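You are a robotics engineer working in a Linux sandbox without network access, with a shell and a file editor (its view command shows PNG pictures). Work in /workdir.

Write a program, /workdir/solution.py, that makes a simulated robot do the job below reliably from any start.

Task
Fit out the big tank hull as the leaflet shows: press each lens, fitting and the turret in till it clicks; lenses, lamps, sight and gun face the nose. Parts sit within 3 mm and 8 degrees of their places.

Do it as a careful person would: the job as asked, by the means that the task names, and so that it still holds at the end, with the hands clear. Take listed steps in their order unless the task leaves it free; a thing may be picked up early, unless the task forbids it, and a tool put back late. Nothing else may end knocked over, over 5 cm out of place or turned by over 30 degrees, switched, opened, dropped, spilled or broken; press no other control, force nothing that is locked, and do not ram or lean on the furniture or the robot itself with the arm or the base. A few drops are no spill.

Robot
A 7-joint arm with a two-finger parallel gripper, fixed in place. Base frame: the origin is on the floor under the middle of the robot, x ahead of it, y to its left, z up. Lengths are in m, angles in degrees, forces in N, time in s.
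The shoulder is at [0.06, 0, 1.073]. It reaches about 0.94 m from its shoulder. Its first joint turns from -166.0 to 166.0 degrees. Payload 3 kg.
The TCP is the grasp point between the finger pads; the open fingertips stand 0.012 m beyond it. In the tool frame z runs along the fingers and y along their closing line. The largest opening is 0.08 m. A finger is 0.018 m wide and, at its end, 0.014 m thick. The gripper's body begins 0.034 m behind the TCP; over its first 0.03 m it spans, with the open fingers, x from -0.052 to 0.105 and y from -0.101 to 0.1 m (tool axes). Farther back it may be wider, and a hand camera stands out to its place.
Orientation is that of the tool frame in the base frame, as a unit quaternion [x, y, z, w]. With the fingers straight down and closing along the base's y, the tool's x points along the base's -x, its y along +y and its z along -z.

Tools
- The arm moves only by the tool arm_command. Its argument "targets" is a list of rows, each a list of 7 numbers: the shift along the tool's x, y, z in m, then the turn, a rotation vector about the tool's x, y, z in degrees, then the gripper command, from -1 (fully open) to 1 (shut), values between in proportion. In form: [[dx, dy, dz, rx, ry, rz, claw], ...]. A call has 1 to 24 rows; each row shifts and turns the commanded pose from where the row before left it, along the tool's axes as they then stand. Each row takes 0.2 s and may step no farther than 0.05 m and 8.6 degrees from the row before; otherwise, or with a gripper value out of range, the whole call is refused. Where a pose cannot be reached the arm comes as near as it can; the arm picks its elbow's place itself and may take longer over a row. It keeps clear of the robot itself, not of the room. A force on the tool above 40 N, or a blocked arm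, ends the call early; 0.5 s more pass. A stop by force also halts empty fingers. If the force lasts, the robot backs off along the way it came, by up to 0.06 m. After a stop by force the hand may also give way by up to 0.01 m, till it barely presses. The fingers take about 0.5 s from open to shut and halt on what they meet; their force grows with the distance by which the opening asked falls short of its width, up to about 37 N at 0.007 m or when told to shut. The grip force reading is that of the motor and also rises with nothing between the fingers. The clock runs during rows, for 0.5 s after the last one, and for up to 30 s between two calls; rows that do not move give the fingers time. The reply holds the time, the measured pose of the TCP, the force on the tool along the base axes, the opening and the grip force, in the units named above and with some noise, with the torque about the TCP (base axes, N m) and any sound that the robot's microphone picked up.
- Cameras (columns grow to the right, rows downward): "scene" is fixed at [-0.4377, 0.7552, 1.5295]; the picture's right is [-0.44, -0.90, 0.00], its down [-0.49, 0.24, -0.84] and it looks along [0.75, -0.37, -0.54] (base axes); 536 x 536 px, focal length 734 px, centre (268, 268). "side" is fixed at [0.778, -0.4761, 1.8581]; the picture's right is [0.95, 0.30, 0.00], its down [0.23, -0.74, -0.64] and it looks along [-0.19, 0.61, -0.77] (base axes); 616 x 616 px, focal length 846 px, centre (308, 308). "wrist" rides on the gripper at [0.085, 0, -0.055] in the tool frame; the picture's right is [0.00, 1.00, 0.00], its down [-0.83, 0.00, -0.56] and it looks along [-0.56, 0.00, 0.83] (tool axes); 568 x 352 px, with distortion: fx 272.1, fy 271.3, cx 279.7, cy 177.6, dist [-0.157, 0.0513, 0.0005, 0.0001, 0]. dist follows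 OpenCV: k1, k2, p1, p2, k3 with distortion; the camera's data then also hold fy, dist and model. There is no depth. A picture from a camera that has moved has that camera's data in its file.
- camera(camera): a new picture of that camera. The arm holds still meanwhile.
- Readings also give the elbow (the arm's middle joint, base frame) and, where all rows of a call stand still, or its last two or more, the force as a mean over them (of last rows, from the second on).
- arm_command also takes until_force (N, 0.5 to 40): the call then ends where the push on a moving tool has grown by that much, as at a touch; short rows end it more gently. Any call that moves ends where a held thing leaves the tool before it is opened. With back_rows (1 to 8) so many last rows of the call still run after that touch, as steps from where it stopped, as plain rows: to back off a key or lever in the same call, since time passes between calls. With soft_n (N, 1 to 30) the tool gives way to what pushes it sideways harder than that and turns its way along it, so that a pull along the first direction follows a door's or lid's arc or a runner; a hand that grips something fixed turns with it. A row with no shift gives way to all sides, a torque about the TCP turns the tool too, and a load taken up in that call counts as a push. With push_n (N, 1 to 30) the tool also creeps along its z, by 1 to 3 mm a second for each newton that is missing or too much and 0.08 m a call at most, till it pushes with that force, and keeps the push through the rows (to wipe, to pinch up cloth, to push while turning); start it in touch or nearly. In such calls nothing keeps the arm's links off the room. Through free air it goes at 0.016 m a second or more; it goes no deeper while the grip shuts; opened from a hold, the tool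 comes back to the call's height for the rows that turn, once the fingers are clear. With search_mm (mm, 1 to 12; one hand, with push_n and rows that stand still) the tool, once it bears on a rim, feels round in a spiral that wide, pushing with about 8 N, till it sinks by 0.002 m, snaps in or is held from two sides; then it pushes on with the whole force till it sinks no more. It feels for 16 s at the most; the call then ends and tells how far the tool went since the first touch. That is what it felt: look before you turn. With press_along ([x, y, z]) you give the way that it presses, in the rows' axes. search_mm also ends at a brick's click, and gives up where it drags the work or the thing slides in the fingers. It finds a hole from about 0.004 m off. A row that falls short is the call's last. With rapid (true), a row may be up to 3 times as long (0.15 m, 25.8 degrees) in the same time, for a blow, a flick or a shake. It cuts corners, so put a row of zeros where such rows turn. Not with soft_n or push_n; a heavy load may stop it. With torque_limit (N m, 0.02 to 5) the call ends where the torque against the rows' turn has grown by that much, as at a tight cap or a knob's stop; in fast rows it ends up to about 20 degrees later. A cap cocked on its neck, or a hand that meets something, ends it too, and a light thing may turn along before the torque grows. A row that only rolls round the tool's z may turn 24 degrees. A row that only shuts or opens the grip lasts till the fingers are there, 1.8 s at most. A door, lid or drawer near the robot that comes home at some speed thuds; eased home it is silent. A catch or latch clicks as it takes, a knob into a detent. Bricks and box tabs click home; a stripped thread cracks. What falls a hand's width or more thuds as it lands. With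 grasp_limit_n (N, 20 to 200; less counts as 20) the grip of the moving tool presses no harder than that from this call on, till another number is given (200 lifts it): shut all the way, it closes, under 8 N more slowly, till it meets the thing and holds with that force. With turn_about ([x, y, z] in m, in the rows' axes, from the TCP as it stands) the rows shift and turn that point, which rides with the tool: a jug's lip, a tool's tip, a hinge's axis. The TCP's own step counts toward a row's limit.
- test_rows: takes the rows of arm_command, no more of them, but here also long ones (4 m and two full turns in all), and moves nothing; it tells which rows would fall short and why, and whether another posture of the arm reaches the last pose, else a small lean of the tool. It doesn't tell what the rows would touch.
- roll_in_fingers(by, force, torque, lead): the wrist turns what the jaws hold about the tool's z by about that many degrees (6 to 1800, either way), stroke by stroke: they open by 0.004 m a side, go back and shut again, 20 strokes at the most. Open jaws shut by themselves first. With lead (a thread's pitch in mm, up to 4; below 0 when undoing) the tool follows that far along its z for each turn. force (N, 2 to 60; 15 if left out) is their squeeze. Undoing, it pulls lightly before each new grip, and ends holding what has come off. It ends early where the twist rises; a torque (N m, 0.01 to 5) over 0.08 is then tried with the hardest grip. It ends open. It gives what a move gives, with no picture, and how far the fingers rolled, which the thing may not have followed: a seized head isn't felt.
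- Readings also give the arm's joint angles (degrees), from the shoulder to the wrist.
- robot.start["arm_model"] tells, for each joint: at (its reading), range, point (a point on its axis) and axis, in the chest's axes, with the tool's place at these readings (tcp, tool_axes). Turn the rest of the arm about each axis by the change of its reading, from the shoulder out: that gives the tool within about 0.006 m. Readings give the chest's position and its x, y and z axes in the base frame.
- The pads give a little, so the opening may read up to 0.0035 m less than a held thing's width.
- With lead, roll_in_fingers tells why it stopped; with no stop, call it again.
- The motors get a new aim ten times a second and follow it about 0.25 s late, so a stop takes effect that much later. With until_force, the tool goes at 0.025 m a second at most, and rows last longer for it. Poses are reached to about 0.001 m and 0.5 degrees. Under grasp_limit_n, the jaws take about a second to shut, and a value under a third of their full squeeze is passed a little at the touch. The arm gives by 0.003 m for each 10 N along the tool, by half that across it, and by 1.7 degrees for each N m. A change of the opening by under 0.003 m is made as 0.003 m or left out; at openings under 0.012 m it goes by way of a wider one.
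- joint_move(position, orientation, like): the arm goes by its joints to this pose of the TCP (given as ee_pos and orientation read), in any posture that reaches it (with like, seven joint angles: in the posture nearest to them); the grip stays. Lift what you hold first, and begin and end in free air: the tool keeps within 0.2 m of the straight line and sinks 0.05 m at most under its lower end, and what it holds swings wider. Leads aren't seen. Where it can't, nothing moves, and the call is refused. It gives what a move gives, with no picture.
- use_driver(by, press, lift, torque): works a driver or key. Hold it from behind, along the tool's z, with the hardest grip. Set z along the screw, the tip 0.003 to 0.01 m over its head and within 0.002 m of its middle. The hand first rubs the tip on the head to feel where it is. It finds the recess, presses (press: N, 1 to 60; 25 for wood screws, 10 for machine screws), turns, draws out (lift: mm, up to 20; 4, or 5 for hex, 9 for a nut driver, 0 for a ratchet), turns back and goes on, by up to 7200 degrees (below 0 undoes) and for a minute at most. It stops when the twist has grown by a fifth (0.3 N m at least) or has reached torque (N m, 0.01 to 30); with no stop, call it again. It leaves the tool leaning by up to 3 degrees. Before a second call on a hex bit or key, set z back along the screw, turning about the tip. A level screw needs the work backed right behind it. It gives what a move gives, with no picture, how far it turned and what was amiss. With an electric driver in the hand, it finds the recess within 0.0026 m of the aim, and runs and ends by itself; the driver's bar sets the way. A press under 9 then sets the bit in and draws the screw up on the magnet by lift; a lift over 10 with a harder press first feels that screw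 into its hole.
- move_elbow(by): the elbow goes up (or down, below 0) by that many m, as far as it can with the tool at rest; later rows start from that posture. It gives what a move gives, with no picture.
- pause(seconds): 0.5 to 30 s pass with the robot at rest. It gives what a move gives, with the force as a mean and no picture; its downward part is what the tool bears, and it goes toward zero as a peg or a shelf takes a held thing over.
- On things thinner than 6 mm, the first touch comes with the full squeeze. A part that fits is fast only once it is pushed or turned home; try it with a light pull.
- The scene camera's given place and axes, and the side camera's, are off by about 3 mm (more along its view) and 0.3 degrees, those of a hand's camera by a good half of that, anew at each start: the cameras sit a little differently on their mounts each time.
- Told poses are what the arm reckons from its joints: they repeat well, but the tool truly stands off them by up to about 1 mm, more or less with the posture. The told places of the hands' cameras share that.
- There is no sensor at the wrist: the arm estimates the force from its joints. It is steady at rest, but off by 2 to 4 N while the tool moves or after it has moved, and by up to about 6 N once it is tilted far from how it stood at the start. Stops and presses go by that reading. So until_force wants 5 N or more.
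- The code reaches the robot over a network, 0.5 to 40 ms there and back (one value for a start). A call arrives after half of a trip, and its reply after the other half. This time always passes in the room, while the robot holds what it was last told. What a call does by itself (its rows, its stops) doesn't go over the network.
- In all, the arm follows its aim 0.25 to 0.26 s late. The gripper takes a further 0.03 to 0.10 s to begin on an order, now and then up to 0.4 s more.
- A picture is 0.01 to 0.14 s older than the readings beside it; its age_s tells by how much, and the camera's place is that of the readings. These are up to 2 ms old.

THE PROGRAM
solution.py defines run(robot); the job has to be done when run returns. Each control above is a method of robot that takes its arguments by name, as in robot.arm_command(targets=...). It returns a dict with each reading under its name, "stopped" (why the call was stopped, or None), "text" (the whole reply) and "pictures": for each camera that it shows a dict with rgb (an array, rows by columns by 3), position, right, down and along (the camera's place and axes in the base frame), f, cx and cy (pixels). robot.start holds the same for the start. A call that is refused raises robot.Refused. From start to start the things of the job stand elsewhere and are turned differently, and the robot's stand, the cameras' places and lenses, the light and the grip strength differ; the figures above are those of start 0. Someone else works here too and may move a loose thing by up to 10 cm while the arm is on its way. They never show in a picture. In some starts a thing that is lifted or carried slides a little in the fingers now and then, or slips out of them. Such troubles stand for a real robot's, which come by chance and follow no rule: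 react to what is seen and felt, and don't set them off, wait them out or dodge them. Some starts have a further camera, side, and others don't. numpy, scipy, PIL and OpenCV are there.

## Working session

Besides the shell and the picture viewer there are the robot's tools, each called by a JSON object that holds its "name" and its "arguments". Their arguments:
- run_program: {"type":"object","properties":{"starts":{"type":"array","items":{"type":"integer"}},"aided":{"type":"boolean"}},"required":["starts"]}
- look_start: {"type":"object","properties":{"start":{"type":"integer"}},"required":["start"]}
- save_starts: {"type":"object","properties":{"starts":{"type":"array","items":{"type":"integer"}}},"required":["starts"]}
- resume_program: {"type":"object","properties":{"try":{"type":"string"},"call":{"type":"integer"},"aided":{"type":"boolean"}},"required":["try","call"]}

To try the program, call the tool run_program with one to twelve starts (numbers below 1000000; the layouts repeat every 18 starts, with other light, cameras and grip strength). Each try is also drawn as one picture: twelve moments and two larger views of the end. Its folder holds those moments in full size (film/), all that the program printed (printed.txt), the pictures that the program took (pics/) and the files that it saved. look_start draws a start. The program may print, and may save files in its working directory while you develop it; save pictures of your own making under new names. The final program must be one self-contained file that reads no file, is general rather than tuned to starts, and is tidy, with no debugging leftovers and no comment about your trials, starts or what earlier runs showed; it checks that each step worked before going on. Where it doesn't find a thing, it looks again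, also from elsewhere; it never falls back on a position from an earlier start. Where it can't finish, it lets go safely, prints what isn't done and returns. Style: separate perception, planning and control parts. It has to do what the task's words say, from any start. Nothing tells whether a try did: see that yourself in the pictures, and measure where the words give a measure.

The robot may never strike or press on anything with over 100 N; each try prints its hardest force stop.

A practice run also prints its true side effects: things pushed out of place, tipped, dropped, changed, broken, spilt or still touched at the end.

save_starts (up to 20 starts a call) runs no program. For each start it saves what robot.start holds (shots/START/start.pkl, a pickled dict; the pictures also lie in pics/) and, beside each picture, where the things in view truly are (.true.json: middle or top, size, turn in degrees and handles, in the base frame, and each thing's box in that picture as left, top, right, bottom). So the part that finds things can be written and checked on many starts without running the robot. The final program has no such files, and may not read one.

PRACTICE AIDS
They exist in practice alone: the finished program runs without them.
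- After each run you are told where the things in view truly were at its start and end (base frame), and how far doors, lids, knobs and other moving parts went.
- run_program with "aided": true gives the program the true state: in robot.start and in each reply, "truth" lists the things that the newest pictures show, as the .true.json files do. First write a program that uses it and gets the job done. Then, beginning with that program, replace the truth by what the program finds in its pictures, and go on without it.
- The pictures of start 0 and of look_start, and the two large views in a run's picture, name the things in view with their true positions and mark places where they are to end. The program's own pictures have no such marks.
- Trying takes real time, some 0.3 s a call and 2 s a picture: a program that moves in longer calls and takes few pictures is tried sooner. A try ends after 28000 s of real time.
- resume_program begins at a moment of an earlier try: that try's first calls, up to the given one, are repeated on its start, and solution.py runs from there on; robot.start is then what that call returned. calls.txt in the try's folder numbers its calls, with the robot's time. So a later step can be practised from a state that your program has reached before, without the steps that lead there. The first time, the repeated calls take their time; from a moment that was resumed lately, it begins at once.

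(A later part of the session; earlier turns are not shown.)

```bash
cd /workdir; ls; wc -l src/*.py; cat src/10_geometry.py src/20_edges.py src/25_colours.py src/30_kit.py
```

```text
Z.npy
ba.py
build.sh
c1.py
c2.py
c3.py
cal4.pkl
cal6_3.pkl
cal6_6.pkl
dev.py
devlog.py
ds.py
err.py
f1.py
h1.py
h2.py
h3.py
hz.py
l1.py
layouts.pkl
lib.py
m1.py
o1.py
p1.py
pfit.py
pics
rp.py
runs
shots
slides.py
solution.py
src
start0
summ.py
t1.py
t2.py
t3.py
t4.py
t4.txt
t5.py
t6.py
t7.py
v
x1.py
x2.py
x3.py
x4.py
x5.py
xlib.py
   79 src/10_geometry.py
  236 src/20_edges.py
  117 src/25_colours.py
  276 src/30_kit.py
  301 src/40_find.py
  258 src/50_plan.py
  103 src/60_arm.py
  221 src/70_job.py
 1591 total
"""Fit out the big model tank: lenses, lamps, lockers, grilles, drums, turret, cupola, sight.

Parts of this file: geometry, the kit's dimensions, perception, planning, control, the job.
Lengths are in m and angles in degrees. A pose is a 4 x 4 matrix.
"""
import itertools
from dataclasses import dataclass, field

import cv2
import numpy as np
from scipy.spatial import ConvexHull
from scipy.spatial.transform import Rotation

MM = 0.001
X, Y, Z = np.eye(3)


# ======================================================================== geometry

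def turn(axis, degrees):
    return Rotation.from_rotvec(np.asarray(axis, float) * degrees, degrees=True).as_matrix()


def turn_vector(rotation):
    return Rotation.from_matrix(rotation).as_rotvec(degrees=True)


def make_pose(place=(0, 0, 0), rotation=None):
    pose = np.eye(4)
    pose[:3, 3] = place
    if rotation is not None:
        pose[:3, :3] = rotation
    return pose


def inverse(pose):
    return make_pose(-pose[:3, :3].T @ pose[:3, 3], pose[:3, :3].T)


def apply(pose, points):
    return np.asarray(points, float) @ pose[:3, :3].T + pose[:3, 3]


def shifted(pose, shift):
    return make_pose(pose[:3, 3] + shift, pose[:3, :3])


def unit(vector):
    vector = np.asarray(vector, float)
    return vector / np.maximum(np.linalg.norm(vector, axis=-1, keepdims=True), 1e-12)


def heading(vector):
    return float(np.degrees(np.arctan2(vector[1], vector[0])))


def wrap(degrees):
    return (degrees + 180.0) % 360.0 - 180.0


def difference(a, b):
    """Distance and angle between two poses."""
    return (float(np.linalg.norm(a[:3, 3] - b[:3, 3])),
            float(np.linalg.norm(turn_vector(a[:3, :3].T @ b[:3, :3]))))


def is_upright(pose):
    return pose[2, 2] > 0.98


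def between(a, b, share):
    rotation = a[:3, :3] @ turn(turn_vector(a[:3, :3].T @ b[:3, :3]), share)
    return make_pose(a[:3, 3] + share * (b[:3, 3] - a[:3, 3]), rotation)


def pointing_down(yaw, lean=0.0):
    """Tool axes: fingers down, the hand camera looking toward yaw, the fingertips leant that way."""
    return turn(Z, yaw) @ turn(Y, -lean) @ np.diag([-1.0, 1.0, -1.0])


# ======================================================================== perception: pictures and edge models

class Picture:
    """An image with its camera model. For the hand camera, tool and opening tell where the hand was."""

    def __init__(self, data, pose=None, tool=None, opening=0.08):
        self.rgb = np.asarray(data["rgb"], np.float32)
        if pose is None:
            axes = np.stack([data["right"], data["down"], data["along"]], axis=1)
            pose = make_pose(data["position"], Rotation.from_matrix(axes).as_matrix())
        self.pose, self.tool, self.opening = pose, tool, opening
        self.focal = np.array([data["f"], data.get("fy", data["f"])], float)
        self.centre = np.array([data["cx"], data["cy"]], float) - 0.5
        self.dist = np.asarray(data.get("dist", np.zeros(5)), float)
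        self.size = np.array(self.rgb.shape[1::-1])

    @property
    def eye(self):
        return self.pose[:3, 3]

    def _distort(self, x, y):
        k1, k2, p1, p2, k3 = self.dist
        r2 = x * x + y * y
        gain = 1 + r2 * (k1 + r2 * (k2 + r2 * k3))
        return (x * gain + 2 * p1 * x * y + p2 * (r2 + 2 * x * x),
                y * gain + p1 * (r2 + 2 * y * y) + 2 * p2 * x * y)

    def project(self, points):
        local = (points - self.eye) @ self.pose[:3, :3]
        depth = np.maximum(local[..., 2], 1e-3)
        x, y = self._distort(np.clip(local[..., 0] / depth, -3, 3), np.clip(local[..., 1] / depth, -3, 3))
        return np.stack([x, y], axis=-1) * self.focal + self.centre

    def rays(self, pixels):
        seen = (np.asarray(pixels, float) - self.centre) / self.focal
        ideal = seen.copy()
        for _ in range(15):
            ideal += seen - np.stack(self._distort(ideal[..., 0], ideal[..., 1]), axis=-1)
        return unit(np.concatenate([ideal, np.ones_like(ideal[..., :1])], axis=-1) @ self.pose[:3, :3].T)

    def on_level(self, pixels, height):
        rays = self.rays(pixels)
        return self.eye + rays * ((height - self.eye[2]) / np.minimum(rays[..., 2], -1e-3))[..., None]

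    def inside(self, pixels, margin=3):
        return np.all((pixels > margin) & (pixels < self.size - 1 - margin), axis=-1)

    def colours(self, pixels):
        flat = np.ascontiguousarray(pixels, np.float32).reshape(-1, 2)
        grid = np.resize(flat, (-(-len(flat) // 512) * 512, 2)).reshape(-1, 512, 2)
        found = cv2.remap(self.rgb, grid, None, cv2.INTER_CUBIC, borderMode=cv2.BORDER_REPLICATE)
        return found.reshape(-1, 3)[:len(flat)].reshape(pixels.shape[:-1] + (3,))

    def behind_fingers(self, points, margin=0.6 * MM):
        """Which points the fingers hide from the hand camera."""
        hidden = np.zeros(points.shape[:-1], bool)
        if self.tool is not None:
            to_tool = inverse(self.tool)
            eye, local = apply(to_tool, self.eye), apply(to_tool, points)
            for low, high in finger_boxes(self.opening):
                hidden |= sight_crosses_box(eye, local, low - margin, high + margin)
        return hidden

    def shows(self, points):
        return self.inside(self.project(points)) & ~self.behind_fingers(points)


def sight_crosses_box(eye, points, low, high):
    step = points - eye
    step = np.where(np.abs(step) < 1e-9, 1e-9, step)
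    a, b = (low - eye) / step, (high - eye) / step
    enter, leave = np.minimum(a, b).max(axis=-1), np.maximum(a, b).min(axis=-1)
    return (enter < leave) & (enter < 1.0) & (leave > 0.0)


class Edges:
    """Short straight pieces of a thing's edges.

    faces holds the normals on both sides: a piece shows if one faces the eye, or, on a rounded
    surface (outline), if only one does. bright points to the lighter side where that is known.
    """

    def __init__(self):
        self.ends, self.faces = np.zeros((0, 2, 3)), np.zeros((0, 2, 3))
        self.bright, self.outline = np.zeros((0, 3)), np.zeros(0, bool)

    def add(self, a, b, faces=(Z, Z), bright=(0, 0, 0), outline=False, piece=4 * MM, trim=0.7 * MM):
        a, b = np.asarray(a, float), np.asarray(b, float)
        a, b = a + trim * unit(b - a), b - trim * unit(b - a)
        count = max(1, round(np.linalg.norm(b - a) / piece))
        points = np.linspace(a, b, count + 1)
        self.ends = np.concatenate([self.ends, np.stack([points[:-1], points[1:]], axis=1)])
        self.faces = np.concatenate([self.faces, np.tile(unit(faces), (count, 1, 1))])
        self.bright = np.concatenate([self.bright, np.tile(bright, (count, 1))])
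        self.outline = np.concatenate([self.outline, np.full(count, outline)])
        return self

    def join(self, other, pose):
        """Add another model's pieces, set at the pose."""
        self.ends = np.concatenate([self.ends, apply(pose, other.ends)])
        self.faces = np.concatenate([self.faces, other.faces @ pose[:3, :3].T])
        self.bright = np.concatenate([self.bright, other.bright @ pose[:3, :3].T])
        self.outline = np.concatenate([self.outline, other.outline])
        return self

    def showing(self, picture, pose, blocks=()):
        """Indices of the pieces that the picture can show; blocks are (pose, low, high) of things in the way."""
        ends = apply(pose, self.ends)
        middle = ends.mean(axis=1)
        toward = unit(picture.eye - middle)
        facing = np.einsum("nfk,nk->nf", self.faces @ pose[:3, :3].T, toward)
        seen = np.where(self.outline, facing.prod(axis=1) < 0, facing.max(axis=1) > 0.08)
        seen &= np.abs((unit(ends[:, 1] - ends[:, 0]) * toward).sum(axis=1)) < 0.93
        seen &= picture.shows(ends).all(axis=1)
        for block_pose, low, high in blocks:
            back = inverse(block_pose)
            seen &= ~sight_crosses_box(apply(back, picture.eye), apply(back, middle), low, high)
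        return np.flatnonzero(seen)


class EdgeScan:
    """How strong an edge the picture has at each offset across the pieces of a posed model."""

    STEP = 0.5

    def __init__(self, picture, edges, pose, reach, blocks=()):
        self.picture = picture
        self.index = edges.showing(picture, pose, blocks)
        ends = apply(pose, edges.ends[self.index])
        self.points = ends.mean(axis=1)
        self.pixels = picture.project(self.points)
        half = 0.5 * (picture.project(ends[:, 1]) - picture.project(ends[:, 0]))
        self.normal = unit(half)[:, ::-1] * [1, -1]
        self.offsets = np.arange(-reach, reach + 0.01, self.STEP)
        if not len(self.index):
            self.strength = np.zeros((0, len(self.offsets)))
            return
        across = np.arange(-reach - self.STEP, reach + self.STEP + 0.01, self.STEP)
        along = np.linspace(-0.8, 0.8, 5)
        grid = (self.pixels[:, None, None] + across[None, :, None, None] * self.normal[:, None, None]
                + along[None, None, :, None] * half[:, None, None])
        profile = picture.colours(grid).mean(axis=2)
        level = profile.mean(axis=(1, 2), keepdims=True) + 40.0
        slope = (profile[:, 2:] - profile[:, :-2]) / (2 * self.STEP * level)
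        bright = edges.bright[self.index] @ pose[:3, :3].T
        side = np.sign(((picture.project(self.points + MM * bright) - self.pixels) * self.normal).sum(axis=1))
        self.strength = np.where(side[:, None] == 0, np.sqrt((slope ** 2).mean(axis=2)),
                                 np.maximum(side[:, None] * slope.mean(axis=2), 0.0))

    def motion(self, moved_points):
        """Offsets across the pieces, in pixels, were their middles at moved_points."""
        return ((self.picture.project(moved_points) - self.pixels) * self.normal).sum(axis=-1)

    def peaks(self, width):
        """For each piece the offset and the strength of the best edge near it."""
        s = self.strength
        is_peak = (s[:, 1:-1] >= s[:, :-2]) & (s[:, 1:-1] > s[:, 2:])
        merit = is_peak * clarity(s[:, 1:-1]) * np.exp(-0.5 * (self.offsets[1:-1] / width) ** 2)
        best, rows = merit.argmax(axis=1) + 1, np.arange(len(s))
        left, top, right = s[rows, best - 1], s[rows, best], s[rows, best + 1]
        fine = np.clip(0.5 * (right - left) / np.maximum(2 * top - left - right, 1e-9), -1, 1)
        return self.offsets[best] + self.STEP * fine, top * (merit[rows, best - 1] > 0)


def clarity(strength):
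    """Edge strength squeezed to 0..1, so that faint edges count beside strong ones."""
    return strength / (strength + 0.04)


@dataclass
class Fit:
    pose: np.ndarray
    support: float      # share of the model's visible pieces that lie on an edge of the picture
    pieces: int


def fit_edges(pictures, edges, guess, spread, axes=np.eye(3), blocks=(), search=True):
    """The pose near guess that lays the model's edges on those of the pictures.

    spread holds how far off the guess may be: three shifts and three turns along the given axes.
    """
    spread = np.maximum(np.asarray(spread, float), 1e-7)
    random = np.random.default_rng(0)

    def posed(state):
        change = state * spread
        return make_pose(guess[:3, 3] + axes @ change[:3], turn(axes @ change[3:], 1.0) @ guess[:3, :3])

    def scan(state, reach):
        pose = posed(state)
        scans = [EdgeScan(picture, edges, pose, reach, blocks) for picture in pictures]
        nudges = [posed(state + 0.01 * way) @ inverse(pose) for way in np.eye(6)]
        slopes = [np.stack([s.motion(apply(nudge, s.points)) / 0.01 for nudge in nudges], axis=1) for s in scans]
        return scans, np.concatenate(slopes)

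    state = np.zeros(6)
    for scale in (1.0, 0.35) if search else ():
        _, slope = scan(state, 1.0)
        if len(slope) < 4:
            return Fit(guess, 0.0, 0)
        reach = float(np.clip(np.ceil(2.5 * scale * np.linalg.norm(slope, axis=1).max()), 3, 40))
        scans, slope = scan(state, reach)
        table = clarity(np.concatenate([s.strength for s in scans])).astype(np.float32)
        state = state + best_shift(table, slope / EdgeScan.STEP, state, scale, random)

    for width in (1.5, 1.0, 0.8, 0.8):
        scans, slope = scan(state, 3.0)
        if len(slope) < 4:
            return Fit(guess, 0.0, 0)
        offset, strength = map(np.concatenate, zip(*(s.peaks(width) for s in scans)))
        step = np.zeros(6)
        for _ in range(4):
            miss = offset - slope @ step
            weight = clarity(strength) ** 2 / (1 + (miss / (0.5 * width)) ** 2) ** 2 / 0.3 ** 2
            step = np.linalg.solve((slope.T * weight) @ slope + np.eye(6), (slope.T * weight) @ offset - state)
        state = state + step
    on_edge = (np.abs(offset - slope @ step) < 0.8) & (strength > 0.015)
    return Fit(posed(state), float(on_edge.mean()), len(on_edge))


def best_shift(table, slope, state, scale, random):
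    """Search, from coarse to fine, for the change of state that gathers most edge strength."""
    rows, middle = np.arange(len(table)), table.shape[1] // 2
    typical = max(float(np.median(np.linalg.norm(slope, axis=1))), 1e-3)
    seeds = np.zeros((1, 6))
    for radius in 1.2 * scale * 0.55 ** np.arange(6):
        blur = max(0.25 * radius * typical, 0.8)
        soft = cv2.GaussianBlur(table, (2 * int(3 * blur) + 1, 1), blur)
        tries = seeds[random.integers(len(seeds), size=1500)] + radius * random.normal(size=(1500, 6))
        tries = np.concatenate([seeds, tries])
        columns = np.clip(np.rint(tries @ slope.T).astype(int) + middle, 0, table.shape[1] - 1)
        merit = soft[rows, columns].mean(axis=1) - 0.002 * ((state + tries) ** 2).sum(axis=1)
        seeds = tries[np.argsort(-merit)[:20]]
    return seeds[0]



# ======================================================================== perception: colours and painted models

# For each material: log(red/green), log(blue/green) and log(lightness) against the fingers' grey, then their spreads.
MATERIALS = {
    "tray": ((-0.36, 0.56, -0.40), (0.12, 0.12, 0.35)),
    "navy": ((-0.55, 0.65, -1.20), (0.25, 0.22, 0.22)),
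    "foil": ((-1.20, 0.25, -0.50), (0.20, 0.30, 0.35)),
    "mat": ((-0.30, -0.18, -0.80), (0.06, 0.06, 0.50)),
    "olive": ((-0.13, -0.28, -0.95), (0.06, 0.09, 0.50)),
    "tan": ((0.09, -0.26, -0.40), (0.05, 0.08, 0.50)),
    "dark": ((0.02, -0.03, -1.45), (0.09, 0.10, 0.50)),
    "shade": ((-0.12, 0.22, -1.40), (0.12, 0.15, 0.35)),
    "white": ((0.01, -0.03, 0.15), (0.06, 0.07, 0.30)),
    "yellow": ((0.20, -0.75, 0.00), (0.10, 0.20, 0.30)),
< truncated lines 391-470 >
...ye) > 0:
            mark = np.minimum(self._draw(pose, [self.kind.mark[1]]), body)
        near = cv2.dilate(body, np.ones((11, 11)))
        plain, marked = body - mark, self.MARK_WEIGHT * mark
        ring, unmarked = near - cv2.dilate(body, np.ones((3, 3))), self.MARK_WEIGHT * near - marked
        gain = cv2.matchTemplate(self.gains, np.dstack([plain, marked]), cv2.TM_CCORR)
        cost = cv2.matchTemplate(self.costs, np.dstack([plain, marked, ring, unmarked]), cv2.TM_CCORR)
        return gain / np.maximum(cost, 0.5 * (plain + marked).sum() + 1e-6)

    def best_shift(self, pose):
        """The best overlap, and the pose shifted to it on its level."""
        overlaps = self.overlaps(pose)
        row, column = np.unravel_index(overlaps.argmax(), overlaps.shape)
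        centre = apply(pose, self.kind.centre)
        pixel = self.picture.project(centre) + self.cell * (np.array([column, row]) - self.SLACK)
        return float(overlaps.max()), shifted(pose, self.picture.on_level(pixel, centre[2]) - centre)


def overlap(paint, kind, pose):
    """How well the kind, at this pose, matches the picture's colours."""
    near = slice(Patch.SLACK - 1, Patch.SLACK + 2)
    return float(Patch(paint, kind, apply(pose, kind.centre)).overlaps(pose)[near, near].max())

# ======================================================================== the hand and the kit (figures in mm)

CAMERA_TILT = np.radians(34.2)
CAMERA_MOUNT = make_pose([0.085, 0.0, -0.055], np.array([
    [0.0, 1.0, 0.0],
    [-np.cos(CAMERA_TILT), 0.0, -np.sin(CAMERA_TILT)],
    [-np.sin(CAMERA_TILT), 0.0, np.cos(CAMERA_TILT)]]).T)


def finger_boxes(opening):
    """Boxes (low, high) in the tool frame that enclose the fingers."""
    boxes = []
    for side in (1, -1):
        for inner, outer, top, bottom, half in ((0, 13, -5.5, 10, 9.7), (7, 20, -14, -5, 10), (12, 27, -36, -14, 11)):
            y = sorted(side * (opening / 2 + d * MM) for d in (inner, outer))
            boxes.append((np.array([-half * MM, y[0], top * MM]), np.array([half * MM, y[1], bottom * MM])))
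    return boxes


def pad_edges(opening):
    """The outline of the black pads as the hand camera sees it, in the tool frame."""
    near, far, top, tip, thick = 11.17, -7.74, -6.1, 7.5, 8.0
    edges = Edges()
    for side in (1, -1):
        def point(x, depth, z):
            return np.array([x * MM, side * (opening / 2 + depth * MM), z * MM])
        edges.add(point(near, thick, top), point(near, thick, tip), (X, X), side * Y, piece=3 * MM, trim=1.5 * MM)
        edges.add(point(near, thick, top), point(far, thick, top), (-Z, -Z), side * Y, piece=3 * MM, trim=1.5 * MM)
        edges.add(point(near, 2, tip), point(near, thick, tip), (X, X), Z, piece=2 * MM)
        edges.add(point(far, 2, top), point(far, thick, top), (-Z, -Z), -X, piece=2 * MM)
    return edges


def locate_hand_camera(data, opening):
    """The hand camera's true pose in the tool frame, from where it sees the finger pads."""
    pads, to_camera = pad_edges(opening), inverse(CAMERA_MOUNT)
    seen = Edges().join(pads, to_camera)
    fit = fit_edges([Picture(data, np.eye(4))], seen, np.eye(4), [MM, MM, 2 * MM, 0.17, 0.17, 0.17])
    return CAMERA_MOUNT @ inverse(fit.pose)


def add_rim(edges, middle, size):
    """The chamfered rim of a socket for a foot of this size; middle is level with the rim's top."""
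    inner = np.asarray(size, float) / 2 + 0.65
    for half, drop, inward in ((inner + 1.95, 0.0, 1), (inner, 1.65, -1)):
        for out, along, far, long in ((X, Y, half[0], half[1]), (Y, X, half[1], half[0])):
            for side in (1, -1):
                centre = np.asarray(middle, float) + side * out * far - Z * drop
                face = Z if inward > 0 else Z - 1.65 * side * out
                edges.add((centre - along * long) * MM, (centre + along * long) * MM, (face, face),
                          -inward * side * out, piece=4.5 * MM, trim=MM)


def add_prism(edges, profile, half_width, rounded=False):
    """A (y, z) profile, counter-clockwise, drawn out along x."""
    points = np.array([[0.0, y, z] for y, z in profile]) * MM
    normals = np.cross(np.roll(points, -1, axis=0) - points, X)
    reach = X * half_width * MM
    for i, (a, b) in enumerate(zip(points, np.roll(points, -1, axis=0))):
        edges.add(a - reach, a + reach, (normals[i - 1], normals[i]), outline=rounded, piece=3.5 * MM)
        for side in (1, -1):
            edges.add(a + side * reach, b + side * reach, (side * X, normals[i]), piece=3 * MM,
                      trim=0.0 if rounded else 0.7 * MM)
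    return edges


def add_circle(edges, middle, radius, faces, step=15, bright=0):
    """A level circle; faces gives the two normals from the outward direction."""
    for angle in range(0, 360, step):
        a, out, b = (turn(Z, angle + share * step) @ X for share in (0, 0.5, 1))
        edges.add((middle + a * radius) * MM, (middle + b * radius) * MM, faces(out), bright * out,
                  piece=1.0, trim=0.0)


def box_corners(x, y, z):
    return np.array(list(itertools.product(x, y, z)), float)


def circle(radius, count=24):
    angles = np.arange(count) * 2 * np.pi / count
    return radius * np.stack([np.cos(angles), np.sin(angles)], axis=1)


@dataclass(eq=False)
class Kind:
    """A kind of thing. Its frame: origin under the middle of its foot, z up, its face or nose toward -y."""
    name: str
    edges: Edges
    solids: list            # corners of its convex pieces, the main one first
    turns: tuple            # turns about z that leave it the same
    own: str                # materials that give it away
    maybe: str              # materials that it may also show, by shade or mirroring
    mark: tuple = None      # a material and the corners of its patch, counter-clockwise

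    def __post_init__(self):
        self.corners = np.concatenate(self.solids)
        self.size = np.ptp(self.solids[0], axis=0)
        self.centre = self.solids[0].min(axis=0) + self.size / 2
        self.grain = float(self.size.min()) / 12
        self.radius = float(np.linalg.norm(self.corners - self.centre, axis=1).max())

    def angle(self, a, b):
        """The angle between two poses of this kind, given its symmetry."""
        return min(difference(a @ make_pose(rotation=turn(Z, angle)), b)[1] for angle in self.turns)

    def mark_facing(self, pose, eye):
        """How squarely the mark faces the eye: 1 at best, 0 or less if it cannot be seen."""
        if not self.mark:
            return 0.0
        a, b, c = apply(pose, self.mark[1][:3])
        return float(unit(np.cross(b - a, c - b)) @ unit(eye - a))


def block_kind(name, half_x, half_y, height, own, maybe, slope=None, face=None):
    """A block. slope: the height at which its sloping face begins and the y at which it ends; face: what is on it."""
    front = [(slope[1], height), (-half_y, slope[0])] if slope else [(-half_y, height)]
    edges = add_prism(Edges(), [(-half_y, 1.0), (half_y, 1.0), (half_y, height)] + front, half_x)
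    corners = [(x, y, z) for x in (-half_x, half_x) for y, z in [(-half_y, 0), (half_y, 0), (half_y, height)] + front]
    mark = None
    if slope:
        upper, lower = (np.array([0.0, y, z]) for y, z in front)
        outline = circle(4.1, 12) if face == "yellow" else np.array([(-1, -1), (1, -1), (1, 1), (-1, 1)]) * [half_x - 0.8, 3.7]
        mark = (face, ((upper + lower) / 2 + outline @ np.stack([X, unit(upper - lower)])) * MM)
    return Kind(name, edges, [np.array(corners) * MM], (0,) if slope else (0, 180), own, maybe, mark)


def drum_kind():
    profile = circle(8.45) + [0, 12.7]
    edges = add_prism(Edges(), profile, 15.05, rounded=True)
    for side in (1, -1):
        face = side * Y - 0.3 * Z
        edges.add(np.array([-13, 7 * side, 1]) * MM, np.array([13, 7 * side, 1]) * MM, (face, face))
    corners = [(x, y, z) for x in (-15, 15) for y, z in profile] + list(box_corners((-13, 13), (-7, 7), (0,)))
    return Kind("drum", edges, [np.array(corners) * MM], (0, 180), "red", "other shade")


def cupola_kind():
    edges = Edges()
    add_circle(edges, Z * 0.3, 9.55, lambda out: (out, -Z))
    add_circle(edges, Z * 9.45, 9.55, lambda out: (out, out))
    add_circle(edges, Z * 11.55, 8.27, lambda out: (Z, Z))
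    for angle in range(0, 360, 15):
        out = turn(Z, angle) @ X * 9.55
        edges.add(out * MM, (out + Z * 9.45) * MM, (turn(Z, 7.5) @ out, turn(Z, -7.5) @ out), outline=True)
    corners = [(x, y, z) for z, radius in ((0, 9.5), (9.5, 9.5), (11.5, 8.3)) for x, y in circle(radius)]
    return Kind("cupola", edges, [np.array(corners) * MM], tuple(range(0, 360, 15)), "olive", "mat dark shade other")


SIGHT_RIM = np.array([-11.05, -9.55, 40.1])
CUPOLA_PEG = np.array([11.05, 14.55, 36.6])
GUN_HEIGHT, GUN_RADIUS, GUN_TIP = 26.8, 3.2, -141.5


def turret_kind():
    def ring(points, z):
        return np.array([(x, y, z) for x, y in points] + [(-x, y, z) for x, y in points[::-1]]) * MM
    roof = ring([(10.1, -29.1), (25.0, -14.4), (26.0, 13.6), (21.3, 41.2)], 36.6)
    skirt = ring([(10.2, -32.5), (26.9, -15.8), (28.2, 14.8), (23.6, 42.4)], 17.5)
    edges = Edges()
    for i in range(8):
        j = (i + 1) % 8
        wall = np.cross(skirt[j] - skirt[i], roof[i] - skirt[i])
        edges.add(roof[i], roof[j], (Z, wall))
        if i != 7:
            edges.add(skirt[i], skirt[j], (wall, wall))
    add_rim(edges, SIGHT_RIM, (14, 16))
    mantlet = np.array([(8.05, -31.7, 32.2), (8.05, -38.75, 32.2), (-8.05, -38.75, 32.2), (-8.05, -31.7, 32.2)]) * MM
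    for a, b in zip(mantlet, mantlet[1:]):
        edges.add(a, b)
    for angle in range(0, 360, 20):
        out = turn(Y, angle) @ X
        for start, end in ((-43, -77), (-105, -135)):
            edges.add((out * GUN_RADIUS + [0, start, GUN_HEIGHT]) * MM, (out * GUN_RADIUS + [0, end, GUN_HEIGHT]) * MM,
                      (turn(Y, -10) @ out, turn(Y, 10) @ out), outline=True, piece=6 * MM)
    foot = np.array([(x, y, 0.0) for x, y in circle(25.0)]) * MM
    gun = np.array([(x, y, GUN_HEIGHT + z) for y in (-30, GUN_TIP) for x, z in circle(GUN_RADIUS + 0.3, 8)]) * MM
    return Kind("turret", edges, [np.concatenate([roof, skirt, foot]), gun], (0,), "tan", "white olive mat dark shade other")


KINDS = {kind.name: kind for kind in (
    block_kind("lens", 8.0, 5.5, 14.0, "navy foil", "tray shade dark other", (6.5, -1.05), "foil"),
    block_kind("lamp", 7.0, 6.05, 15.2, "white yellow", "tray navy mat olive tan dark shade other", (6.4, -1.8), "yellow"),
    block_kind("locker", 6.05, 18.1, 13.9, "olive", "mat dark shade other"),
    block_kind("grille", 13.1, 16.1, 12.0, "dark shade", "white other"),
    drum_kind(),
    turret_kind(),
    cupola_kind(),
    block_kind("sight", 7.05, 8.0, 15.0, "dark shade foil", "navy other", (7.2, -3.45), "foil"))}

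# For each pair of the hull's sockets: x, y, height of the rim's top, size of the foot that it takes.
HULL_SOCKETS = {"lens": (26.0, -57.0, 55.6, (16, 11)),
                "lamp": (46.05, -85.05, 55.0, (14, 12.3)),
                "locker": (50.4, -0.95, 55.6, (12.2, 36.2)),
                "grille": (22.0, 59.05, 55.3, (26.1, 32.1)),
                "drum": (21.0, 104.05, 47.7, (26, 13.9))}
TURRET_HOLE = np.array([0.0, -8.6, 50.7])


def hull_kind():
    edges = Edges()
    for x, y, top, size in HULL_SOCKETS.values():
        for side in (1, -1):
            add_rim(edges, (side * x, y, top), size)
    add_circle(edges, TURRET_HOLE, 26.05, lambda out: (Z, Z), step=12, bright=1)
    profile = [(-85, 0), (-122, 26), (-94, 52), (114, 50), (118, 26), (85, 0)]
    corners = np.array([(x, y, z) for x in (-58, 58) for y, z in profile]) * MM
    hole = (TURRET_HOLE + np.pad(circle(26.0), ((0, 0), (0, 1)))) * MM
    return Kind("hull", edges, [corners], (0,), "tan", "white olive dark shade other red foil navy", ("dark", hole))


HULL = hull_kind()
DECK_HEIGHT = 51 * MM


def hull_boxes():
    """Boxes (low, high) that enclose the bare hull."""
    boxes = [((-60, -122, 0), (60, -110, 40)), ((-60, -110, 0), (60, 82, 51)), ((-42, 82, 0), (42, 125, 43)),
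             ((-60, 82, 0), (-42, 118, 51)), ((42, 82, 0), (60, 118, 51))]
    for x, y, top, (width, length) in HULL_SOCKETS.values():
        for middle in (x, -x):
            boxes.append(((middle - width / 2 - 2.6, y - length / 2 - 2.6, 0),
                          (middle + width / 2 + 2.6, y + length / 2 + 2.6, top)))
    return [(np.array(low) * MM, np.array(high) * MM) for low, high in boxes]


@dataclass(eq=False)
class Slot:
    """A place for a part: its pose there in its carrier's frame, and how deep it goes in."""
    kind: Kind
    seat: np.ndarray
    depth: float
    carrier: "Slot" = None      # the turret's slot, or None for the hull itself
    filled: bool = False


def leaflet_slots():
    """All places, in the order of the leaflet's steps."""
    def slot(name, mouth, depth, carrier=None):
        return Slot(KINDS[name], make_pose((mouth - Z * depth) * MM), depth * MM, carrier)
    slots = [slot(name, np.array([side * x, y, top]), 2.5 if name == "drum" else 3.7)
             for name, (x, y, top, _) in HULL_SOCKETS.items() for side in (1, -1)]
    turret = slot("turret", TURRET_HOLE, 9.7)
    return slots + [turret, slot("cupola", CUPOLA_PEG + 7 * Z, 7.0, turret), slot("sight", SIGHT_RIM, 3.7, turret)]


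@dataclass(eq=False)
class Hold:
    """A way to pinch a part."""
    axis: np.ndarray        # the line along which the fingers close
    width: float
    aim: np.ndarray         # the tool's z passes through this point
    tip: float              # height of the fingertips over the part's foot
    price: float = 0.0
    rolls: bool = False     # the part is round between the fingers, so the hand may lean toward either finger
    presses: bool = True    # the part can be pressed home in this hold


def make_hold(axis, width, aim, tip, **options):
    return Hold(axis, width * MM, np.array(aim, float) * MM, tip * MM, **options)


def block_holds(name):
    """Across the block, low or higher up, and lengthwise; a sloping face leaves only a low hold for carrying."""
    width, length, _ = KINDS[name].size / MM
    lengthwise = (make_hold(Y, length, (0, 0, 17), 2.0, price=6.0, presses=False) if KINDS[name].mark
                  else make_hold(Y, length, (0, 0, 17), 6.2))
    return [make_hold(X, width, (0, 0, 17), 6.2), make_hold(X, width, (0, 0, 18), 7.8, price=9.0), lengthwise]


HOLDS = {name: block_holds(name) for name in ("lens", "lamp", "locker", "grille", "sight")}
HOLDS["drum"] = [make_hold(X, 30.4, (0, 0, 18), 10.0), make_hold(X, 30.4, (0, 0, 19), 12.5, price=5.0),
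                 make_hold(Y, 16.9, (0, 0, 12.7), 8.7, price=4.0, rolls=True)]
HOLDS["turret"] = [make_hold(X, 54.5, (0, 0, 38), 25.6),
                   make_hold(X, 2 * GUN_RADIUS, (0, -58, GUN_HEIGHT), 17.0, presses=False)]
HOLDS["cupola"] = [make_hold(turn(Z, angle) @ X, 19.0, (0, 0, 14), 2.8) for angle in (0, 45, 90, 135)]
```

```bash
cd /workdir; cat src/40_find.py
```

```text
# ======================================================================== perception: finding things

USUAL_MAT_HEIGHT = 0.7415       # a first guess; the fit of the hull tells the true height
TRAY_FLOOR = 3.7 * MM           # over the mat
SHARP_RANGE = 0.34              # small parts are told apart up to this distance from the hand camera
GOOD_MERIT = 0.4


@dataclass(eq=False)
class Thing:
    kind: Kind
    pose: np.ndarray
    merit: float = 1.0

    @property
    def place(self):
        return self.pose[:3, 3]

    @property
    def middle(self):
        return apply(self.pose, self.kind.centre)

    def boxes(self, margin=0.0):
        return [(self.pose, solid.min(axis=0) - margin, solid.max(axis=0) + margin) for solid in self.kind.solids]

    def covers(self, point, margin=5 * MM):
        return gap(point[None], self.boxes()) < margin


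def gap(points, boxes, enough=np.inf):
    """The least distance from the points to the boxes (pose, low, high), below zero inside one; exact up to enough."""
    least, lowest, highest = np.inf, points.min(axis=0), points.max(axis=0)
    for pose, low, high in boxes:
        middle, half = pose[:3, :3] @ (low + high) / 2 + pose[:3, 3], (high - low) / 2
        if np.max(np.maximum(lowest - middle, middle - highest) - np.abs(pose[:3, :3]) @ half) <= enough:
            beyond = np.abs((points - middle) @ pose[:3, :3]) - half
            distances = np.linalg.norm(np.maximum(beyond, 0), axis=1) + np.minimum(beyond.max(axis=1), 0)
            least = min(least, distances.min())
    return least


def level_grid(centre, half, step, height):
    ticks = np.arange(-half, half + step / 2, step)
    x, y = np.meshgrid(ticks + centre[0], ticks + centre[1])
    return np.stack([x, y, np.full_like(x, height)], axis=-1)


def find_work_area(pictures, reach):
    """The middle of the green mat with its blue trays, or None."""
    grid = level_grid(reach.shoulder, 1.1, 0.01, USUAL_MAT_HEIGHT)
    best_area, best = 60, None
    for paint in map(Paint, pictures):
        mat, tray = paint.at("mat", grid) > 0.5, paint.at("tray", grid) > 0.5
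        count, labels = cv2.connectedComponents(cv2.dilate((mat | tray).astype(np.uint8), np.ones((5, 5))))
        for label in range(1, count):
            region = labels == label
            area, middle = min((mat & region).sum(), (tray & region).sum()), grid[region].mean(axis=0)
            if area > best_area and 0.3 < reach.radius(middle) < 0.95:
                best_area, best = area, middle
    return best


class Floor:
    """A map of the mat and the trays round the hull. The leaflet stands behind the mat's far edge."""

    STEP = 4 * MM

    def __init__(self, paints, hull, bearing):
        self.level = float(hull.place[2])
        self.grid = level_grid(hull.place, 0.52, self.STEP, self.level)
        mat, tray = (cv2.morphologyEx((np.max([paint.at(name, self.grid) for paint in paints], axis=0) > 0.5)
                                      .astype(np.uint8), cv2.MORPH_OPEN, np.ones((3, 3))) for name in ("mat", "tray"))
        _, regions = cv2.connectedComponents(cv2.dilate(mat | tray, np.ones((7, 7))))
        near_hull = np.linalg.norm(self.grid - hull.place, axis=-1) < 0.2
        work = regions == np.bincount(regions[near_hull & (mat > 0)], minlength=1).argmax()
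        mat, tray = mat * work, tray * work
        self._find_back(np.concatenate([self.grid[mat > 0], apply(hull.pose, HULL.corners * [1, 1, 0])]), bearing)

        count, labels, stats, _ = cv2.connectedComponentsWithStats(tray)
        trays = [self._filled(labels == label) for label in range(1, count)
                 if stats[label, cv2.CC_STAT_AREA] * self.STEP ** 2 > 0.012]
        self.trays = [self.grid[shape > 0].mean(axis=0) for shape in trays]
        any_tray = np.max(trays + [np.zeros_like(tray)], axis=0)
        rim = cv2.getStructuringElement(cv2.MORPH_ELLIPSE, (11, 11))
        self.mat = self._filled(mat > 0)
        self.heights = np.full(mat.shape, np.nan)
        self.heights[cv2.erode(self.mat, rim) > cv2.dilate(any_tray, rim)] = self.level
        self.heights[cv2.erode(any_tray, rim) > 0] = self.level + TRAY_FLOOR

    @staticmethod
    def _filled(mask):
        shape = np.zeros(mask.shape, np.uint8)
        if mask.any():
            cv2.fillConvexPoly(shape, cv2.convexHull(np.argwhere(mask)[:, ::-1].astype(np.int32)), 1)
        return shape

    def _find_back(self, points, bearing):
        ways = np.array([turn(Z, bearing + angle) @ X for angle in range(-50, 51)])
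        depths = points @ ways.T
        edges = np.percentile(depths, 99.8, axis=0)
        best = np.argmax((depths > edges - 0.012).sum(axis=0))
        self.outward, self.back = ways[best], edges[best]

    def flat_height(self, points):
        """The height of the floor under the points if all lie over one flat stretch of it, else None."""
        columns, rows = np.rint((points - self.grid[0, 0])[:, :2] / self.STEP).astype(int).clip(0, len(self.grid) - 1).T
        heights = self.heights[rows, columns]
        return float(heights[0]) if np.all(heights == heights[0]) else None

    def past_back(self, points):
        """How far the points reach into the room behind the mat, where the leaflet leans back."""
        return float(np.max(points @ self.outward - self.back - 0.33 * (points[:, 2] - self.level)))


def blobs(paint, kind, height):
    """Pixels in the middle of patches of the kind's materials that have a fitting size."""
    picture = paint.picture
    mask = cv2.morphologyEx((paint.of(kind.own) > 0.5).astype(np.uint8), cv2.MORPH_CLOSE, np.ones((3, 3)))
    _, _, stats, middles = cv2.connectedComponentsWithStats(mask)
    for area, middle in zip(stats[1:, cv2.CC_STAT_AREA], middles[1:]):
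        if area >= 8 and picture.rays(middle)[2] < -0.3:
            point = picture.on_level(middle, height + kind.centre[2])
            scale = picture.focal[0] / np.linalg.norm(point - picture.eye)
            if 0.08 < area / (scale ** 2 * np.prod(np.sort(kind.size)[1:])) < 3.0:
                yield middle


def search_outline(paint, kind, pixel, height, rests):
    """A few unlike poses, best first, that lay the kind's outline on the patch at this pixel."""
    tried = []
    for rest in rests:
        point = paint.picture.on_level(pixel, height + apply(rest, kind.centre)[2])
        patch = Patch(paint, kind, point)
        for yaw in range(0, 360 // len(kind.turns) if is_upright(rest) else 360, 10):
            pose = make_pose(rotation=turn(Z, yaw)) @ rest
            tried.append(patch.best_shift(shifted(pose, point - apply(pose, kind.centre))))
    tried.sort(key=lambda entry: -entry[0])
    poses = []
    for score, pose in tried:
        if score > max(0.4, 0.8 * tried[0][0]) and all(kind.angle(pose, other) > 25 for other in poses):
            poses.append(pose)
    return poses[:4]


def polish_outline(paint, kind, pose):
    pivot = make_pose(apply(pose, kind.centre))
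    patch = Patch(paint, kind, pivot[:3, 3])
    return max((patch.best_shift(pivot @ make_pose(rotation=turn(Z, angle)) @ inverse(pivot) @ pose)
                for angle in (-6, -3, 0, 3, 6)), key=lambda entry: entry[0])[1]


def settle(paint, kind, guess, shift, twist):
    """The part that rests near guess, fitted by its edges and judged by its edges and colours."""
    if len(kind.turns) > 2 and is_upright(guess):
        twist = 0.0
    fit = fit_edges([paint.picture], kind.edges, guess, [shift, shift, 0.2 * MM, 0, 0, twist])
    return Thing(kind, fit.pose, fit.support * overlap(paint, kind, fit.pose) * min(1.0, fit.pieces / 12))


def floor_height(paint, kind, pixel, level):
    """The height of the tray or mat that surrounds the patch at this pixel, or None."""
    around = paint.picture.on_level(pixel, level + kind.centre[2])
    around = around + np.pad(circle(0.6 * np.linalg.norm(kind.size) + 3 * MM), ((0, 0), (0, 1)))
    tray, mat = paint.at("tray", around).mean(), paint.at("mat", around).mean()
    if tray + mat < 0.3:
        return None
    return level + (TRAY_FLOOR if tray > 0.6 * mat else 0.0)


def in_plain_view(picture, part, others):
    """Whether the picture shows the whole of the part, near enough and not behind the other things."""
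    corners = apply(part.pose, part.kind.solids[0])
    hidden = ~picture.shows(corners)
    for pose, low, high in (box for other in others for box in other.boxes(-MM)):
        hidden |= sight_crosses_box(apply(inverse(pose), picture.eye), apply(inverse(pose), corners), low, high)
    return hidden.mean() < 0.15 and np.linalg.norm(part.middle - picture.eye) < SHARP_RANGE + part.kind.radius


def find_parts(paint, kinds, level, tank):
    """The loose parts that the picture shows on the trays and the mat; tank lists the hull and what is on it."""
    picture, found = paint.picture, []
    for kind in kinds:
        for pixel in blobs(paint, kind, level):
            height = floor_height(paint, kind, pixel, level)
            rough = Thing(kind, make_pose(picture.on_level(pixel, level + kind.centre[2]) - kind.centre))
            if height is None or not in_plain_view(picture, rough, tank):
                continue
            for pose in search_outline(paint, kind, pixel, height, [np.eye(4)]):
                part = settle(paint, kind, polish_outline(paint, kind, pose), 1.5 * kind.grain, 4.0)
                if kind.mark and kind.mark_facing(part.pose, picture.eye) < 0.15:
                    part.merit *= 0.7
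                found.append(part)
    return found


def recognise(paint, part):
    """Correct the part's pose and merit from a picture that shows its last place."""
    guesses = [part.pose] + ([part.pose @ make_pose(rotation=turn(Z, 180))] if part.kind.mark else [])
    best = max((settle(paint, part.kind, guess, 2 * MM, 4.0) for guess in guesses), key=lambda thing: thing.merit)
    part.pose, part.merit = best.pose, best.merit


def slid_in_fingers(paint, kind, held):
    """The part's new pose in the tool frame if it shows to have slid from the pose held, else None."""
    picture, tool = paint.picture, paint.picture.tool
    firm, slid = (fit_edges([picture], kind.edges, tool @ held, [shift, 0.15 * MM, shift, 0.2, pitch, 0.2], tool[:3, :3])
                  for shift, pitch in ((0.4 * MM, 0.7), (3 * MM, 7.0)))
    scan = EdgeScan(picture, kind.edges, firm.pose, 1.0)
    moved = np.sqrt(np.mean(scan.motion(apply(slid.pose @ inverse(firm.pose), scan.points)) ** 2))
    merits = [fit.support * overlap(paint, kind, fit.pose) for fit in (firm, slid)]
    log("  inhand", *[x for f in (firm, slid) for x in (f.support, f.pieces, (inverse(tool) @ f.pose - held)[:3, 3] * 1e3,
                      turn_vector((inverse(tool) @ f.pose)[:3, :3] @ held[:3, :3].T))], moved, *merits)
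    return inverse(tool) @ slid.pose if moved > 1.8 and merits[1] > merits[0] + 0.15 else None


def fit_tank(pictures, guess, fitted, shift, twist, hiding=()):
    """Fit the hull, with the parts that are on it (fitted, in its frame), near guess."""
    edges = Edges().join(HULL.edges, np.eye(4))
    for part in fitted:
        edges.join(part.kind.edges, part.pose)
    blocks = [box for part in fitted for box in Thing(part.kind, guess @ part.pose).boxes(-MM)]
    blocks += [box for thing in hiding for box in thing.boxes(MM)]
    upright = make_pose(guess[:3, 3], turn(Z, heading(guess[:3, 0])))
    return fit_edges(pictures, edges, upright, [shift, shift, 0.5 * shift, 0.1, 0.1, twist], blocks=blocks)


def find_hull(paint, level, fitted, hiding=()):
    found = []
    for pixel in blobs(paint, HULL, level):
        if floor_height(paint, HULL, pixel, level) is None:
            continue
        for pose in search_outline(paint, HULL, pixel, level, [np.eye(4)])[:1]:
            for reverse in (0, 180):
                guess = pose @ make_pose(rotation=turn(Z, reverse))
                guess = polish_outline(paint, HULL, polish_outline(paint, HULL, guess))
                fit = fit_tank([paint.picture], guess, fitted, 4 * MM, 2.0, hiding)
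                if fit.pieces > 150 and fit.support > 0.58:
                    found.append(Thing(HULL, fit.pose, fit.support))
    return max(found, key=lambda hull: hull.merit, default=None)


class Bench:
    """What is known of the work: the hull, its slots, the floor and the loose parts."""

    def __init__(self):
        self.hull, self.floor, self.loose = None, None, []
        self.slots = leaflet_slots()

    def seat(self, slot):
        return (self.seat(slot.carrier) if slot.carrier else self.hull.pose) @ slot.seat

    def fitted(self):
        """The parts that are in, in the hull's frame."""
        return [Thing(slot.kind, (slot.carrier.seat if slot.carrier else np.eye(4)) @ slot.seat)
                for slot in self.slots if slot.filled]

    def tank(self):
        return [self.hull] + [Thing(part.kind, self.hull.pose @ part.pose) for part in self.fitted()]

    def obstacles(self, but=None):
        things = [thing for thing in self.tank()[1:] + self.loose if thing is not but]
        return [(self.hull.pose, *box) for box in hull_boxes()] + [box for thing in things for box in thing.boxes()]

    def top(self):
        return max(apply(thing.pose, thing.kind.corners)[:, 2].max() for thing in self.tank() + self.loose)

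    def take_stock(self, paint, wanted=None):
        """Bring the list of loose parts up to date with a picture; the wanted part is checked in any case."""
        tank = self.tank()
        shown = [part for part in self.loose if part is wanted or in_plain_view(paint.picture, part, tank)]
        unseen = [part for part in self.loose if part not in shown]
        for part in shown:
            recognise(paint, part)
        kinds = list(dict.fromkeys(slot.kind for slot in self.slots if not slot.filled))
        found = [part for part in find_parts(paint, kinds, self.floor.level, tank) if part.merit > GOOD_MERIT]
        self.loose = []
        for part in sorted([part for part in shown if part.merit > 0.7 * GOOD_MERIT] + unseen + found,
                           key=lambda part: -part.merit - 4 * part.kind.radius - 0.1 * (part in shown)):
            if not any(other.covers(part.middle) or part.covers(other.middle) for other in self.loose):
                self.loose.append(part)
        log("  stock", *["%s%s %.2f" % ("+" if p in found else "" if p in self.loose else "-", p.kind.name, p.merit) for p in dict.fromkeys(shown + unseen + self.loose) if p in shown or p in found or p not in self.loose])

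    def candidates(self, kind):
        """The surest loose parts of this kind, no more than there are free slots for."""
        parts = sorted((part for part in self.loose if part.kind is kind), key=lambda part: -part.merit)
        return parts[:len(self.free_slots(kind))]

    def free_slots(self, kind):
        return [slot for slot in self.slots if slot.kind is kind and not slot.filled]

    def follow_hull(self, pictures, hiding=()):
        """Correct the hull's pose from new pictures; tells whether it was found near its last place."""
        for shift, twist in ((1.2 * MM, 0.6), (6 * MM, 3.0)):
            fit = fit_tank(pictures, self.hull.pose, self.fitted(), shift, twist, hiding)
            log("  hull", fit.support, fit.pieces, (fit.pose - self.hull.pose)[:3, 3] * 1e3)
            if fit.pieces >= 30 and fit.support > 0.6:
                self.hull = Thing(HULL, fit.pose, fit.support)
                return True
        return False
```

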